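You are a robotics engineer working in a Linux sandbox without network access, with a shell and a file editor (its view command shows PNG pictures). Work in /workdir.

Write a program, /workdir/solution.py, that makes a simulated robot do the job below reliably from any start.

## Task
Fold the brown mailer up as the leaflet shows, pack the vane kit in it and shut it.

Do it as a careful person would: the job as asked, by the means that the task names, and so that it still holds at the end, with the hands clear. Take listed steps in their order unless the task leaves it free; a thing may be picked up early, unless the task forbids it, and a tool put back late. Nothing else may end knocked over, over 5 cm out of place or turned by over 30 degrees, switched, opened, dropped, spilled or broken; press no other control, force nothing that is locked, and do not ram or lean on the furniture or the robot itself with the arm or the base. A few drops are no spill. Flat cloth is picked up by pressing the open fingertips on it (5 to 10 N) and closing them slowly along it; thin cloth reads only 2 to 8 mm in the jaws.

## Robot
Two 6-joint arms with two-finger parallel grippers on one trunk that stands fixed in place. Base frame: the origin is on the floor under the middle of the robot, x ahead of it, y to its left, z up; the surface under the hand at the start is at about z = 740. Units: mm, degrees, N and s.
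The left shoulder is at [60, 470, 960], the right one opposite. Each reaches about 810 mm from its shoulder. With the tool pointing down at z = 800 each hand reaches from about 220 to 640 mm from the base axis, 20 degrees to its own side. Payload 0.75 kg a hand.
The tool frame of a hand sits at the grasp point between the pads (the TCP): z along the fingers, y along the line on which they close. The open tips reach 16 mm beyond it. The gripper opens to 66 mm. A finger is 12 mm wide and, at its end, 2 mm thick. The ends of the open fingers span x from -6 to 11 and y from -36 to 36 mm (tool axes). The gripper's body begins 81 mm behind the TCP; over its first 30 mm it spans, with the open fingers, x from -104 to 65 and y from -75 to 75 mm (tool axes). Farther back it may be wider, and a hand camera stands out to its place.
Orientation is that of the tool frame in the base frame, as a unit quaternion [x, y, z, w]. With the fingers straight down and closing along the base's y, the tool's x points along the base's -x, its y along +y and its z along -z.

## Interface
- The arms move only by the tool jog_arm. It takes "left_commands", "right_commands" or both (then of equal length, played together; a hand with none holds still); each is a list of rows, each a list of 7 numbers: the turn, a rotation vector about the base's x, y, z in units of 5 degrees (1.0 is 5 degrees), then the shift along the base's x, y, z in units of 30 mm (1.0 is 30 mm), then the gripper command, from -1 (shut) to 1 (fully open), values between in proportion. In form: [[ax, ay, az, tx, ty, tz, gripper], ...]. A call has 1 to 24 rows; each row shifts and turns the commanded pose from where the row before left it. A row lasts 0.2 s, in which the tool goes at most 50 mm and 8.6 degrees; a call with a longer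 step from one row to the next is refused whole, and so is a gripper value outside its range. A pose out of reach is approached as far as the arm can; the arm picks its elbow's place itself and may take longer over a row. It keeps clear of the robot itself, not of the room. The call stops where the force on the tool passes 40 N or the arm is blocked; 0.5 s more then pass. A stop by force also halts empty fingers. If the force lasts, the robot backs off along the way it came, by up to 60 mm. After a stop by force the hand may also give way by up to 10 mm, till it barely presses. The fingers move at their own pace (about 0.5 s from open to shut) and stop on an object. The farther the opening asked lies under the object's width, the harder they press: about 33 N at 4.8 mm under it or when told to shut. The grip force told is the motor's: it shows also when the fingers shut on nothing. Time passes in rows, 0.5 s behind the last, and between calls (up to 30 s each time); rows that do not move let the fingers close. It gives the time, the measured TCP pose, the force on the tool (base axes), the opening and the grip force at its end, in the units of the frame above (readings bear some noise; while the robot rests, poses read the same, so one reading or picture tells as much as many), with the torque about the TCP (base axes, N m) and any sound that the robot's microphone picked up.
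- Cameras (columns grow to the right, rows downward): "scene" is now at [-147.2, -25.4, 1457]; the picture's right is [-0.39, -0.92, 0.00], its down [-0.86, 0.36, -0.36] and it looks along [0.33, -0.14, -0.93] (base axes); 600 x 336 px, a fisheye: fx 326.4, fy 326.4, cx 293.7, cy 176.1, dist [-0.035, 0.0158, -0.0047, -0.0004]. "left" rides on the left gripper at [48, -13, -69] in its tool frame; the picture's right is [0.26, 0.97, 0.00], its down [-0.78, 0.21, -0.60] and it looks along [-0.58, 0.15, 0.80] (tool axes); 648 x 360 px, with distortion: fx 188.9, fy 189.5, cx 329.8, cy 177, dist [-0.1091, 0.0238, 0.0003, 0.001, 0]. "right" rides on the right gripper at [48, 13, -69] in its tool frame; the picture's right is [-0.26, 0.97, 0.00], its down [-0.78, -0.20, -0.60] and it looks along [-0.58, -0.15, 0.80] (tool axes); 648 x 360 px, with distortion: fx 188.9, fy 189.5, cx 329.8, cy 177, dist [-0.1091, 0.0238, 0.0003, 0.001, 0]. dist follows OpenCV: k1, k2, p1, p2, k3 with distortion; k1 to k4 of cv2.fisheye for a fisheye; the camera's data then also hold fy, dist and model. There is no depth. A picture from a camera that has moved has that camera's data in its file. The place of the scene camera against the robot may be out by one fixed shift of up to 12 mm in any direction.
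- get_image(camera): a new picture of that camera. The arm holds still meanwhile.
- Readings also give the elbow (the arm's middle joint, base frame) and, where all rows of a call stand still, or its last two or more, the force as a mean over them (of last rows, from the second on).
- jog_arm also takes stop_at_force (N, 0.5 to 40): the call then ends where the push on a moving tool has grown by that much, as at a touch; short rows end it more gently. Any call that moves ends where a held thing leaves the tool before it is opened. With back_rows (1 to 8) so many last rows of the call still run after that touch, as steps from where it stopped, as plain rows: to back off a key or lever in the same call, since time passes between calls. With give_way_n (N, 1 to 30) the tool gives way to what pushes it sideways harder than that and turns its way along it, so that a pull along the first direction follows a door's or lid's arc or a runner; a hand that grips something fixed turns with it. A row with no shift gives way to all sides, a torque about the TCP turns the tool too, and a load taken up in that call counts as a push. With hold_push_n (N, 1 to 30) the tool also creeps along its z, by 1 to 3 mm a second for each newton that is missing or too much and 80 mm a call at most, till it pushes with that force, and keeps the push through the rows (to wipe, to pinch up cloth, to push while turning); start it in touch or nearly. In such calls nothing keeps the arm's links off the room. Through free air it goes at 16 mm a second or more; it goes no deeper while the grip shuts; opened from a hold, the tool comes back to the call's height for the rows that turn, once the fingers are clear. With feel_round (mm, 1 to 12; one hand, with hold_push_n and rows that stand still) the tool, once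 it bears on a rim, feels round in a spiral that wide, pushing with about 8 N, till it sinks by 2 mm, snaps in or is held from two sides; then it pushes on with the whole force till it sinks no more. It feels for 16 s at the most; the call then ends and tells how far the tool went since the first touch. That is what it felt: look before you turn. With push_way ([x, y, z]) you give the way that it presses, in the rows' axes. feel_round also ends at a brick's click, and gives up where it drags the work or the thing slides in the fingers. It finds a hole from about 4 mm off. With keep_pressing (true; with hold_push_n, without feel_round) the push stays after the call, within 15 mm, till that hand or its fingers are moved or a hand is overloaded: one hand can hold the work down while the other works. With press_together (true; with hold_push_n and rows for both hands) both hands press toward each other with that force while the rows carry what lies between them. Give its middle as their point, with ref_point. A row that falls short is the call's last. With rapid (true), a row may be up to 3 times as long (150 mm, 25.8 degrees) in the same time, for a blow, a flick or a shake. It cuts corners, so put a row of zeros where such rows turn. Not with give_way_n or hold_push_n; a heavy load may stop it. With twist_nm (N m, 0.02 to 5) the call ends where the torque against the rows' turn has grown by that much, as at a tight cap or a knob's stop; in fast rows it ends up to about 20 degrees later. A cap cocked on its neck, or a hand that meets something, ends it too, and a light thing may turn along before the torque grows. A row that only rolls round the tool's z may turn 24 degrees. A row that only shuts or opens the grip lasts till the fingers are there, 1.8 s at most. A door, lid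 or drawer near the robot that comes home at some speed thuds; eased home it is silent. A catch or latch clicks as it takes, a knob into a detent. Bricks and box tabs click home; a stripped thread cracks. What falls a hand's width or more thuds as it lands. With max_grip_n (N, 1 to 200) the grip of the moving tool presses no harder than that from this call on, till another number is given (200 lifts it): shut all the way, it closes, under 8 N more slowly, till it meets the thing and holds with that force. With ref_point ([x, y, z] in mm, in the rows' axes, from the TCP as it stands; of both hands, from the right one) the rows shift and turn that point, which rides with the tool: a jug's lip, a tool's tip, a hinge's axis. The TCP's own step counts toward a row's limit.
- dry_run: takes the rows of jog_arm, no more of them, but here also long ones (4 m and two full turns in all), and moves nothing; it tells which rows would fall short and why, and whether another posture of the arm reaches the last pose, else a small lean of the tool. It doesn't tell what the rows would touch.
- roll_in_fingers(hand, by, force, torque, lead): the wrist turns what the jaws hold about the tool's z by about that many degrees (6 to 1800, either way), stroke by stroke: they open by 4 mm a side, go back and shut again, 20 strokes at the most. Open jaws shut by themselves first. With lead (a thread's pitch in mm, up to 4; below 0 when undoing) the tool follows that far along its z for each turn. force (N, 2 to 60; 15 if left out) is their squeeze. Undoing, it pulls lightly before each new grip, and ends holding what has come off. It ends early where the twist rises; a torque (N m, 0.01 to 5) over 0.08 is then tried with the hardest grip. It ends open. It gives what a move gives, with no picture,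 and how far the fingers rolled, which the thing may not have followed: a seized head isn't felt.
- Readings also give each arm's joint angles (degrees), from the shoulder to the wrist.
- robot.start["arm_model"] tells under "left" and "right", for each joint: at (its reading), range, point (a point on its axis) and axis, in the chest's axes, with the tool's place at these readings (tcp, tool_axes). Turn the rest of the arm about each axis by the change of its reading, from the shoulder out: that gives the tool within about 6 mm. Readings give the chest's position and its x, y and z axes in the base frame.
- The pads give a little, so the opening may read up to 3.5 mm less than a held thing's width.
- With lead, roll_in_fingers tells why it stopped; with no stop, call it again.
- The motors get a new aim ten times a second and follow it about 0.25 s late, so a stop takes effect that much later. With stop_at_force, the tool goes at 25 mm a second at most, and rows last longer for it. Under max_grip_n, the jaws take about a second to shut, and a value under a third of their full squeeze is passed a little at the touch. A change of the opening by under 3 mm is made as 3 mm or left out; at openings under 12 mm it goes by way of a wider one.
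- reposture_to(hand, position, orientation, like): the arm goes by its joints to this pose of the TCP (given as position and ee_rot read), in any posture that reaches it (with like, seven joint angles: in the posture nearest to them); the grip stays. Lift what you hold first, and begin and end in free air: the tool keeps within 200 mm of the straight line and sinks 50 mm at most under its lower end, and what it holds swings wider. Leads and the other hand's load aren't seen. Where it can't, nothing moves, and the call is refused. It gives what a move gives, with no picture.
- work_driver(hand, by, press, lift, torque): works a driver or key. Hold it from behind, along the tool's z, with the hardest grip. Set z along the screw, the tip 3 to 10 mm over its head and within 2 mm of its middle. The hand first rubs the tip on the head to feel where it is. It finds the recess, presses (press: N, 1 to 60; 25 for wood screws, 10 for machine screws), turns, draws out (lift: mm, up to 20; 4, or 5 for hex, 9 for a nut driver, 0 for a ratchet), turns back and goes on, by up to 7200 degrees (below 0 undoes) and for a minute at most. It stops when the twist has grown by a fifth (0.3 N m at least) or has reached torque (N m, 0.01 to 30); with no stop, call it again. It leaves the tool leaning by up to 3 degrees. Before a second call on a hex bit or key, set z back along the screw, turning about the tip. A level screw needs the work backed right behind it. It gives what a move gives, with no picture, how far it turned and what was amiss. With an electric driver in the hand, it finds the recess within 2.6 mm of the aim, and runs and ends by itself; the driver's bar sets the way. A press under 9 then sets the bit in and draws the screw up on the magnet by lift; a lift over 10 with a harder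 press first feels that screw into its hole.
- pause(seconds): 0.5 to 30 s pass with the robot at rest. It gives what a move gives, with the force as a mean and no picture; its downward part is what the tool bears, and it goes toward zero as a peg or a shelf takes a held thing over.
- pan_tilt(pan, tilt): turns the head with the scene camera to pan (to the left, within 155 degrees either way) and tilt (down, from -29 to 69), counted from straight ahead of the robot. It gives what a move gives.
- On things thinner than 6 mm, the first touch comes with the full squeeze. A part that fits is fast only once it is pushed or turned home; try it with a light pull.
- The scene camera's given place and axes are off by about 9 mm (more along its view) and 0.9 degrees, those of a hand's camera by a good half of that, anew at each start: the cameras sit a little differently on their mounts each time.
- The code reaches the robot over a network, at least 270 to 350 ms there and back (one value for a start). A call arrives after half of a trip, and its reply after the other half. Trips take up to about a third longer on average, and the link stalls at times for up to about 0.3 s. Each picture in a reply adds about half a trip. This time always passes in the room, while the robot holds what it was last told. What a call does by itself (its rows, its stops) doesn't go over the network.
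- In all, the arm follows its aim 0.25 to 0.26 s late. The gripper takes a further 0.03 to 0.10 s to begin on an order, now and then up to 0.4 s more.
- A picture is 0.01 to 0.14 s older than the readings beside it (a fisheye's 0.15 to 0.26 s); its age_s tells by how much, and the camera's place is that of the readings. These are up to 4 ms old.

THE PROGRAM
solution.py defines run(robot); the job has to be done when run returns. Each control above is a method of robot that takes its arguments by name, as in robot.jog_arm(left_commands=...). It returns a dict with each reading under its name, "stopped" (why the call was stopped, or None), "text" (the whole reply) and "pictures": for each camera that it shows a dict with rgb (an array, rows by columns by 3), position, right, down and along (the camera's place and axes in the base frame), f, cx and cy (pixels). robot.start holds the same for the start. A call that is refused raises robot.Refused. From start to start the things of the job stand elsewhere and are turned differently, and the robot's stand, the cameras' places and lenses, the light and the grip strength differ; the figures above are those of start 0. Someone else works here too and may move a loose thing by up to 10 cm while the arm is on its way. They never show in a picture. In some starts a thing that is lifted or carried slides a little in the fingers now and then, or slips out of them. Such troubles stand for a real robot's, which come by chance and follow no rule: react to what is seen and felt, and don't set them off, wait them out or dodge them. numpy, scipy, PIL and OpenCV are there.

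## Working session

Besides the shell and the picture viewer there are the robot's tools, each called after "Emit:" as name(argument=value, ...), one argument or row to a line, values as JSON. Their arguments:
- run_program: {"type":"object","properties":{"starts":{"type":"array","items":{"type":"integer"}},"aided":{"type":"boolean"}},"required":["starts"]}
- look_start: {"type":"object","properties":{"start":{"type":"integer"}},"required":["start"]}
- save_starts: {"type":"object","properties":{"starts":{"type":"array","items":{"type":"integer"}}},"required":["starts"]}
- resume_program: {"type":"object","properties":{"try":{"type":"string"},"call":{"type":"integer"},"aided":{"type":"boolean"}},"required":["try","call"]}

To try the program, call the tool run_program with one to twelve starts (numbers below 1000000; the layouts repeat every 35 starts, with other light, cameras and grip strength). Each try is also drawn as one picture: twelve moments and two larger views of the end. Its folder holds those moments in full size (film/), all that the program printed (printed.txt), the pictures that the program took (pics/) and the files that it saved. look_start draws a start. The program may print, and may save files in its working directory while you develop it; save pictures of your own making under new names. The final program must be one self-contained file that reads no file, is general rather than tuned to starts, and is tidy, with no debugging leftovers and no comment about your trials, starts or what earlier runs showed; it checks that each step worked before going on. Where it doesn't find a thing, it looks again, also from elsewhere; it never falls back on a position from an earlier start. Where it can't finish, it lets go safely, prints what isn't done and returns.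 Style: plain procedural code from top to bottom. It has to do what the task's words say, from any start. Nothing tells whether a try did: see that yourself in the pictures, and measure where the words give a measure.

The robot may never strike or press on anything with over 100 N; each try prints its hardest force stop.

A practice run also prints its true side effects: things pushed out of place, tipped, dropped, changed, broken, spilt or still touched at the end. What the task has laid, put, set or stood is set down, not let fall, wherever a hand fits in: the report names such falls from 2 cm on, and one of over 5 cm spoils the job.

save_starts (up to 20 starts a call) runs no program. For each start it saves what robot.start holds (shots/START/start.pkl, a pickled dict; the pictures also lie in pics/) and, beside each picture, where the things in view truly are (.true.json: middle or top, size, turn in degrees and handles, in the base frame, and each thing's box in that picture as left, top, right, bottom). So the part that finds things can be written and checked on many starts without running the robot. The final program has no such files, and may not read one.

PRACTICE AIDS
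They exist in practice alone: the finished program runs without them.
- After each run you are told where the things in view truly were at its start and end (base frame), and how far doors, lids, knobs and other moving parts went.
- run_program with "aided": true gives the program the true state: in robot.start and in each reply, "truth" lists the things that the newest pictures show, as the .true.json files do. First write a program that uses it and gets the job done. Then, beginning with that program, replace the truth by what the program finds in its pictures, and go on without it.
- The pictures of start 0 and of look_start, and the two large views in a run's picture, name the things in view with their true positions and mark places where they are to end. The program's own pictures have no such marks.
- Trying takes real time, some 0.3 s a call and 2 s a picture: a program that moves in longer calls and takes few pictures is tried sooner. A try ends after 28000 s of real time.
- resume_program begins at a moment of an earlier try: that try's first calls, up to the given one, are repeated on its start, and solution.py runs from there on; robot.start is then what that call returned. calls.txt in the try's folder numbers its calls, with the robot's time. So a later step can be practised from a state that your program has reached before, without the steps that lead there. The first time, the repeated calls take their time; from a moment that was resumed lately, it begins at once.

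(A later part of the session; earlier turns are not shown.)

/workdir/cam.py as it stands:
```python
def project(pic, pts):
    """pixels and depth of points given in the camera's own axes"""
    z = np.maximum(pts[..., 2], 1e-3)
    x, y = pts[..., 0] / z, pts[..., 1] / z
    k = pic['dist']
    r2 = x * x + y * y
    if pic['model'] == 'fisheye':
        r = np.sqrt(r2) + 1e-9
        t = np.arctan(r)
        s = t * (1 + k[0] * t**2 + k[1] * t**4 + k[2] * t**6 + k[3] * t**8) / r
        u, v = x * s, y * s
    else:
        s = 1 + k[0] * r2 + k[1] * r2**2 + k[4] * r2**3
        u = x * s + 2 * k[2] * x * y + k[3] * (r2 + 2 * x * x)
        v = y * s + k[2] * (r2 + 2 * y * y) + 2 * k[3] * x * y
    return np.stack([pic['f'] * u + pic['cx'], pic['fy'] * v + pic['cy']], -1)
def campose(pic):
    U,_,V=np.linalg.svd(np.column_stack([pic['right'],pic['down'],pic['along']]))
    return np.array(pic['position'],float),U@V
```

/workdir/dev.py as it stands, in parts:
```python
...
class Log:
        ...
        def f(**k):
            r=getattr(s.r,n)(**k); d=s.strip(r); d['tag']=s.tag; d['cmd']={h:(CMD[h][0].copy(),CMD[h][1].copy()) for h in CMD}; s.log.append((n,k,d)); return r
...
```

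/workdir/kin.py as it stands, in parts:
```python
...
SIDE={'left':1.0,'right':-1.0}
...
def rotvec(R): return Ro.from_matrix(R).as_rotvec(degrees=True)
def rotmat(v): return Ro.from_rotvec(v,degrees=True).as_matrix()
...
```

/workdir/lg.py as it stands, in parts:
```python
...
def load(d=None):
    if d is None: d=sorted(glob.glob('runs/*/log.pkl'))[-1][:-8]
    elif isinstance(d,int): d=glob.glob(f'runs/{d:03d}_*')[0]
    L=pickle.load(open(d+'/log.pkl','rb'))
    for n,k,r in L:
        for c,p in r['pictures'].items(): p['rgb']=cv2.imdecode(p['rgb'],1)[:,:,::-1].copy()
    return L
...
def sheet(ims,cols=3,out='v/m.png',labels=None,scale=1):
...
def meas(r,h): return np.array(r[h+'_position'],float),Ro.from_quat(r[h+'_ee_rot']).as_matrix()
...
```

```bash
cd /workdir; python3 - <<'E'
from lg import *
im=cv2.imread('v/flat.png').astype(float)[...,2]
from scipy.signal import find_peaks
from scipy.ndimage import gaussian_filter1d as g1
def pk(v,f):
    v=g1(v,4)-g1(v,30); return [round(f(i),1) for i in find_peaks(-v,prominence=2.5)[0]]
print('x base',pk(im[(265-12)*4:(265+12)*4].mean(0),lambda i:i/4-215))
print('x ear',pk(im[(265-90)*4:(265-65)*4].mean(0),lambda i:i/4-215))
print('x lid',pk(im[(265-185)*4:(265-140)*4].mean(0),lambda i:i/4-215))
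print('y',pk(im[:,(215+20)*4:(215+60)*4].mean(1),lambda i:265-i/4))
L=load(5)
ims=[]
for i in (60,62,64,66):
    p=L[i][2]['pictures']['left']; cp,cR=campose(p); tp,tR=meas(L[i-1][2],'right')
    u,v=np.meshgrid(np.arange(-110,110,.5),np.arange(-170,40,.5))
    P=np.stack([u,0*u,v] if i in(60,66) else [0*u,u,v],-1)
    uv=project(p,(P@tR.T+tp-cp)@cR).astype(np.float32)
    a=cv2.remap(p['rgb'],uv[...,0],uv[...,1],cv2.INTER_CUBIC); a=(255*(a/255.)**0.55).astype(np.uint8)
    for k in range(-100,101,20): cv2.line(a,((k+110)*2,0),((k+110)*2,500),(255,0,0) if k==0 else (0,160,255),1) if k%40==0 else None
    for k in range(-160,41,40): cv2.line(a,(0,(k+170)*2),(500,(k+170)*2),(255,0,0) if k==0 else (0,160,255),1)
    ims.append(a); print(tR.T@(cp-tp))
a=L[3][2]['pictures']['left']['rgb']; a=(255*(a/255.)**0.5).astype(np.uint8)
ims.append(cv2.resize(a[95:165,215:288],None,fx=6,fy=6,interpolation=cv2.INTER_CUBIC))
ims.append(cv2.resize(a[135:205,375:448],None,fx=6,fy=6,interpolation=cv2.INTER_CUBIC))
sheet(ims,3)
E
```

```text
x base [np.float64(-198.0), np.float64(-190.8), np.float64(-176.2), np.float64(-168.5), np.float64(-148.0), np.float64(-141.2), np.float64(-118.8), np.float64(-88.0), np.float64(-58.0), np.float64(-11.5), np.float64(11.5), np.float64(58.0), np.float64(88.0), np.float64(118.8), np.float64(141.2), np.float64(148.0), np.float64(168.5), np.float64(176.2), np.float64(190.8), np.float64(198.0)]
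x ear [np.float64(-202.0), np.float64(-132.0), np.float64(-85.0), np.float64(-65.2), np.float64(-57.2), np.float64(-42.2), np.float64(-27.0), np.float64(-4.0), np.float64(4.0), np.float64(27.0), np.float64(42.2), np.float64(57.2), np.float64(65.2), np.float64(85.0), np.float64(132.0), np.float64(202.0)]
x lid [np.float64(-119.5), np.float64(-77.0), np.float64(-50.2), np.float64(-26.8), np.float64(-3.8), np.float64(3.8), np.float64(26.8), np.float64(50.2), np.float64(77.0), np.float64(119.5)]
y [np.float64(259.2), np.float64(206.8), np.float64(173.8), np.float64(105.2), np.float64(77.8), np.float64(52.5), np.float64(19.5), np.float64(-52.8), np.float64(-104.2)]
[ 11.57 226.62 -72.83]
[-225.14   13.24  -72.54]
[-225.33   11.56  -73.9 ]
[ 11.1  225.74 -84.09]
```

View /workdir/v/m.png

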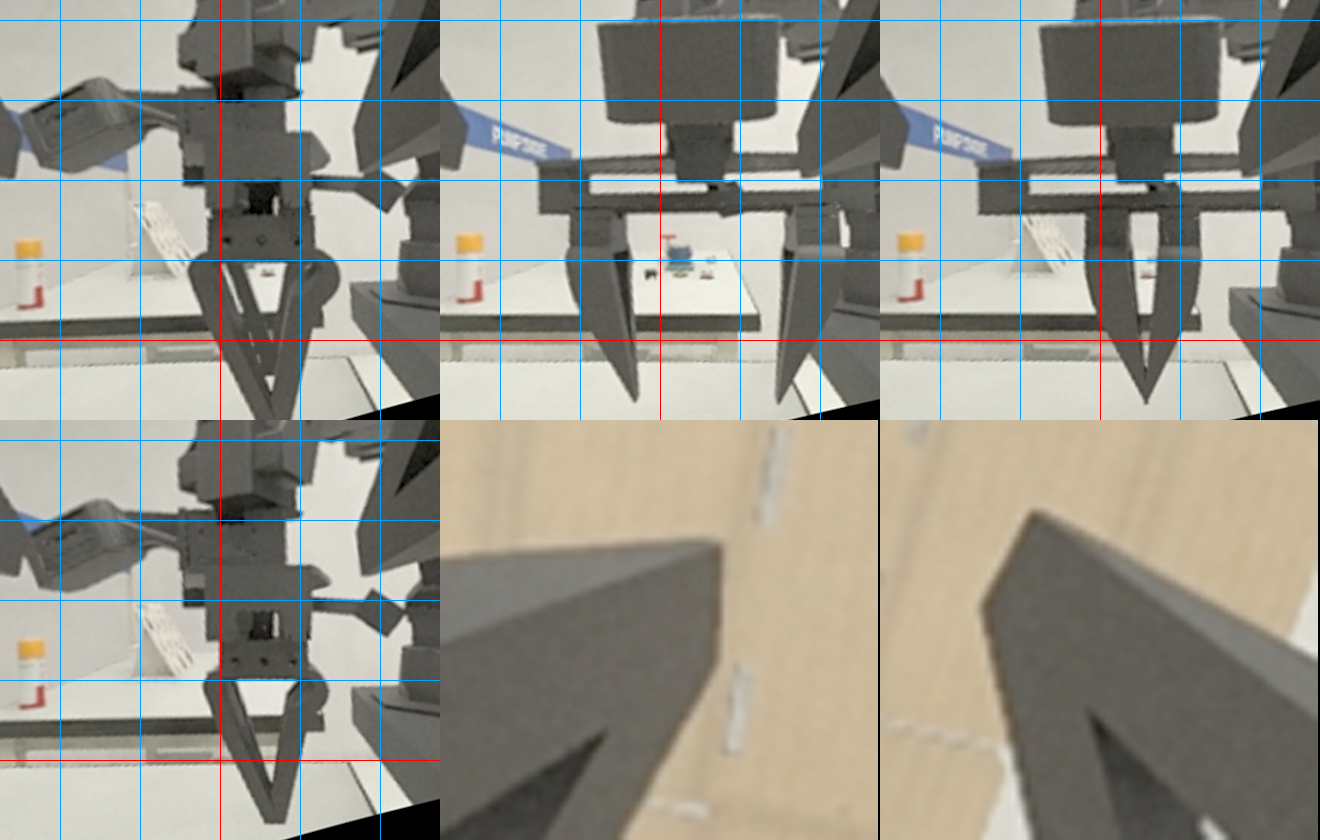

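```bash
cd /workdir; cat > tips.py <<'E'
from lg import *
from scipy.ndimage import map_coordinates
from scipy.optimize import least_squares
out={}
for h in SIDE:
    rows=[]
    for s in range(35):
        d=pickle.load(open(f'shots/{s}/start.pkl','rb')); p=d['pictures'][h]
        tp,tR=meas(d,h); cp,cR=campose(p); mp,mR=tR.T@(cp-tp),tR.T@cR
        g=p['rgb'].astype(np.float32).max(2); m=(cv2.GaussianBlur(g,(0,0),0.7)<85).astype(np.uint8)
        m=cv2.morphologyEx(m,cv2.MORPH_OPEN,np.ones((2,2)))
        cs=max(cv2.findContours(m,cv2.RETR_LIST,cv2.CHAIN_APPROX_NONE)[0],key=len)
        allc=np.vstack([c[:,0] for c in cv2.findContours(m,cv2.RETR_LIST,cv2.CHAIN_APPROX_NONE)[0] if len(c)>300])
        row=[]
        for sg in (-1,1):
            A=project(p,(np.array([-6,33*sg,16])-mp)@mR); 
            near=allc[np.linalg.norm(allc-A,axis=1)<40]
            if not len(near): row+=[np.nan]*2; continue
            dr=np.array([-sg*0.6+0.2*SIDE[h],-0.8]); row+=list(near[(near@dr).argmax()])
        rows.append(row+[p['f'],p['cx'],p['cy']]); 
    rows=np.array(rows); print(h,mp,'median',np.nanmedian(rows,0),'sd',np.nanstd(rows,0))
    print(rotvec(mR), mR.round(4).tolist())
    for sg in (-1,1): print([project(p,(np.array([x,33*sg,16])-mp)@mR).round(1).tolist() for x in (-6,6,11)])
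    ims=[]
    for s in range(0,8):
        d=pickle.load(open(f'shots/{s}/start.pkl','rb')); a=d['pictures'][h]['rgb'].copy()
        for sg in (-1,1):
            for x in (-6,6): 
                u=project(p,(np.array([x,33*sg,16])-mp)@mR); cv2.circle(a,(int(u[0]),int(u[1])),1,(255,0,0),-1)
        ims.append(a[90:230,200:460])
    out[h]=ims
sheet(out['left']+out['right'],4,scale=1.5)
E
python3 tips.py
```

```text
left [ 47.47 -12.04 -69.63] median [268.  125.  395.  158.  188.9 329.8 177. ] sd [7.63 6.24 8.7  4.67 0.   0.   0.  ]
[-31.02 -23.99  72.36] [[0.2571, -0.7761, -0.5758], [0.9664, 0.2076, 0.1516], [0.0018, -0.5955, 0.8034]]
[[264.6, 150.2], [266.2, 129.0], [267.0, 119.2]]
[[382.5, 176.8], [391.8, 159.2], [395.9, 151.2]]
right [ 47.36  13.06 -69.59] median [266.  159.  396.  128.  188.9 329.8 177. ] sd [7.7  6.44 7.58 7.92 0.   0.   0.  ]
[-25.63 -33.31 100.71] [[-0.2544, -0.7767, -0.5762], [0.9671, -0.2039, -0.1521], [0.0007, -0.5959, 0.803]]
[[275.5, 176.7], [266.3, 159.2], [262.1, 151.2]]
[[393.4, 150.6], [391.7, 129.3], [390.9, 119.6]]
```

View /workdir/v/m.png

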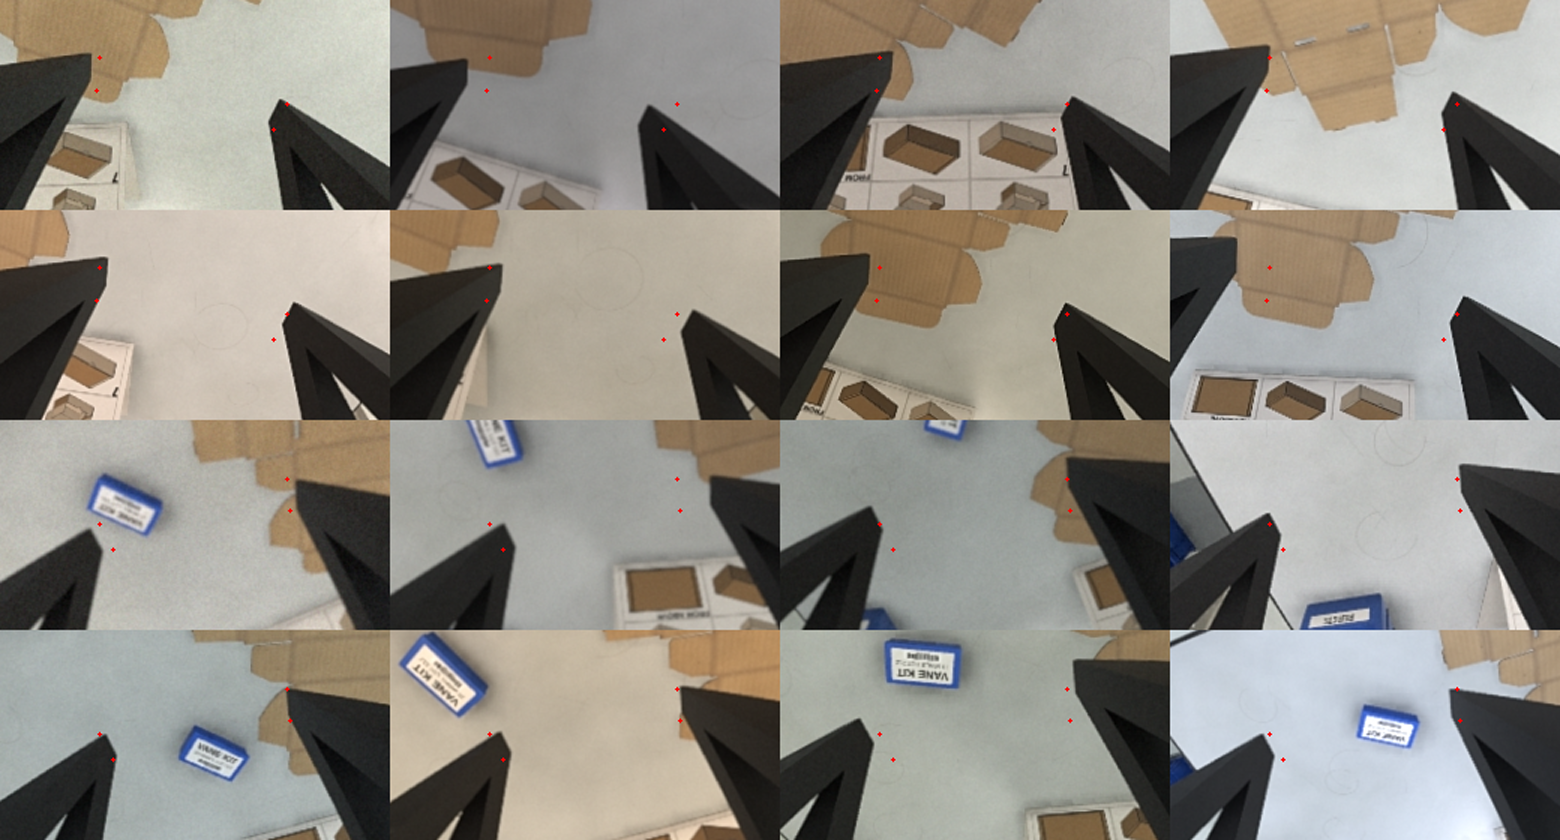

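```bash
cd /workdir; cat > tips2.py <<'E'
from lg import *
from scipy.ndimage import map_coordinates
from scipy.optimize import least_squares
MP={'left':np.array([47.5,-13.,-69.6]),'right':np.array([47.5,13.,-69.6])}
MR={'left':np.array([[0.2558,-0.7764,-0.576],[0.9667,0.2057,0.1519],[0.0006,-0.5957,0.8032]])}
U,_,V=np.linalg.svd(MR['left']); MR['left']=U@V
MR['right']=np.diag([1,-1,1])@MR['left']@np.diag([-1,1,1])
def model(g):
    xa,xb,ax,ay,bx,by,yb=g
    P=[];T=[]
    for s in (-1,1):
        A=np.array([xa,33*s,16]);B=np.array([xb,(33+yb)*s,16]); da=np.array([ax,ay*s,-1]); db=np.array([bx,by*s,-1]); dt=(B-A)/10
        for t in np.arange(2,26,1.5): P+=[A+da*t,B+db*t]; T+=[-da*s,db*s]
        for t in np.arange(2,8.1,.75): P+=[A+dt*t]; T+=[dt*s]
    return np.array(P),np.array(T)
def edges(p,h,g,t,w):
    P,T=model(g); uv=project(p,(P-MP[h]-t)@MR[h]); d=project(p,(P+T*.1-MP[h]-t)@MR[h])-uv; n=np.c_[d[:,1],-d[:,0]]/np.linalg.norm(d,axis=1)[:,None]
    return uv,n
def prof(G,uv,n,s): 
    Q=uv[...,None,:]+s[:,None]*n[...,None,:]; return map_coordinates(G,[Q[...,1],Q[...,0]],order=1)
g=np.array([-3,7.5,-0.42,0.0,0.25,0.4,0.3])
D=[]
for h in SIDE:
    for s in range(35):
        p=pickle.load(open(f'shots/{s}/start.pkl','rb'))['pictures'][h]; G=np.minimum(p['rgb'].max(2).astype(np.float32),110); Gb=cv2.GaussianBlur(G,(0,0),1.5)
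        best=(-1e9,)
        P,_=model(g); uv,n=edges(p,h,g,np.zeros(3),0)
        if not D: print(uv[:2],n[:2],n[33])
        ts=np.array(np.meshgrid(*[np.arange(-10,10.1,1.25)]*3)).reshape(3,-1).T
        uvs=project(p,(P[None]-MP[h]-ts[:,None])@MR[h]); pr=prof(Gb,uvs,n,np.array([-2.5,2.5])); sc=(pr[...,1]-pr[...,0]).mean(1)
        D.append([h,p,p['rgb'].max(2).astype(np.float32),ts[sc.argmax()],sc.max()])
for w in (5,3,2,2):
    obs=[]
    for h,p,G,t,_ in D:
        uv,n=edges(p,h,g,t,w); s=np.arange(-w-1,w+1.01,.25); pr=prof(G,uv,n,s); gr=pr[:,8:]-pr[:,:-8]; wt=np.maximum(gr-0.5*gr.max(1)[:,None],0)+1e-9; off=(wt*s[4:-4]).sum(1)/wt.sum(1)
        obs.append((uv+off[:,None]*n,n,(gr.max(1)>20)*1.))
    for it in range(1):
        def res(x):
            P,_=model(x[:7]); out=[]
            for k,((h,p,G,t,_),(tg,n,ok)) in enumerate(zip(D,obs)):
                e=x[7+6*k:13+6*k]; out.append(((project(p,(P-MP[h]-e[:3])@(rotmat(e[3:])@MR[h]))-tg)*n).sum(1)*ok); out.append(np.r_[e[:3]/3,e[3:]/.3]*.5)
            return np.concatenate(out)
        x0=np.r_[g,np.concatenate([np.r_[d[3],0,0,0] for d in D])]; m=len(model(g)[0])+6
        import scipy.sparse as sp
        S=sp.lil_matrix((m*70,len(x0))); S[:,:7]=1
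        for k in range(70): S[k*m:(k+1)*m,7+6*k:13+6*k]=1
        o=least_squares(res,x0,jac_sparsity=S,loss='soft_l1',f_scale=.3,x_scale='jac',max_nfev=25); g=o.x[:7]
        for k,d in enumerate(D): d[3]=o.x[7+6*k:10+6*k]
    print(g.round(3),np.sqrt(np.mean(o.fun**2)),np.median(abs(o.fun)))
X=o.x[7:].reshape(-1,6); print(X.mean(0),X.std(0),X[10],min(d[4] for d in D)); print(MR['left'].round(4).tolist())
E
time python3 tips2.py
```

```text
[[265.49 149.03]
 [264.9  126.8 ]] [[ 0.94  0.34]
 [-0.09 -1.  ]] [1.   0.05]
[-1.38  8.28 -0.37  0.09  0.21  0.41  0.07] 0.4195224334287415 0.09725282254770874
[-1.81  8.39 -0.31  0.07  0.2   0.42  0.15] 0.20061657266714364 0.07554485256079964
[-1.81  8.41 -0.32  0.07  0.2   0.42  0.15] 0.1937523669579747 0.07524971999180112
[-1.82  8.41 -0.32  0.08  0.2   0.43  0.15] 0.1939840577731426 0.07758980368323332
[-0.14  0.1  -0.42 -0.02  0.01 -0.01] [4.65 3.25 5.44 0.19 0.11 0.29] [-6.18  1.78  4.6  -0.08 -0.12 -0.08] 24.297447
[[0.2558, -0.7764, -0.576], [0.9667, 0.2058, 0.1519], [0.0006, -0.5957, 0.8032]]
real	0m9.228s
user	0m9.217s
sys	0m0.212s
```

```bash
cd /workdir; python3 - <<'E'
from lg import *
ims=[]
for s in range(35):
    p=pickle.load(open(f'shots/{s}/start.pkl','rb'))['pictures']['scene']; cp,cR=campose(p)
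    Y,X=np.meshgrid(np.arange(650,-550,-4.5),np.arange(950,100,-4.5)); P=np.stack([X,Y,X*0+740],-1)
    uv=project(p,(P-cp)@cR).astype(np.float32); a=cv2.remap(p['rgb'],uv[...,0],uv[...,1],cv2.INTER_LINEAR)
    for x in (300,600): cv2.line(a,(0,int((950-x)/4.5)),(300,int((950-x)/4.5)),(255,0,0),1)
    cv2.line(a,(int(650/4.5),0),(int(650/4.5),200),(255,0,0),1)
    ims.append(a)
sheet(ims,6,labels=range(35))
E
```

```text
(no output)
```

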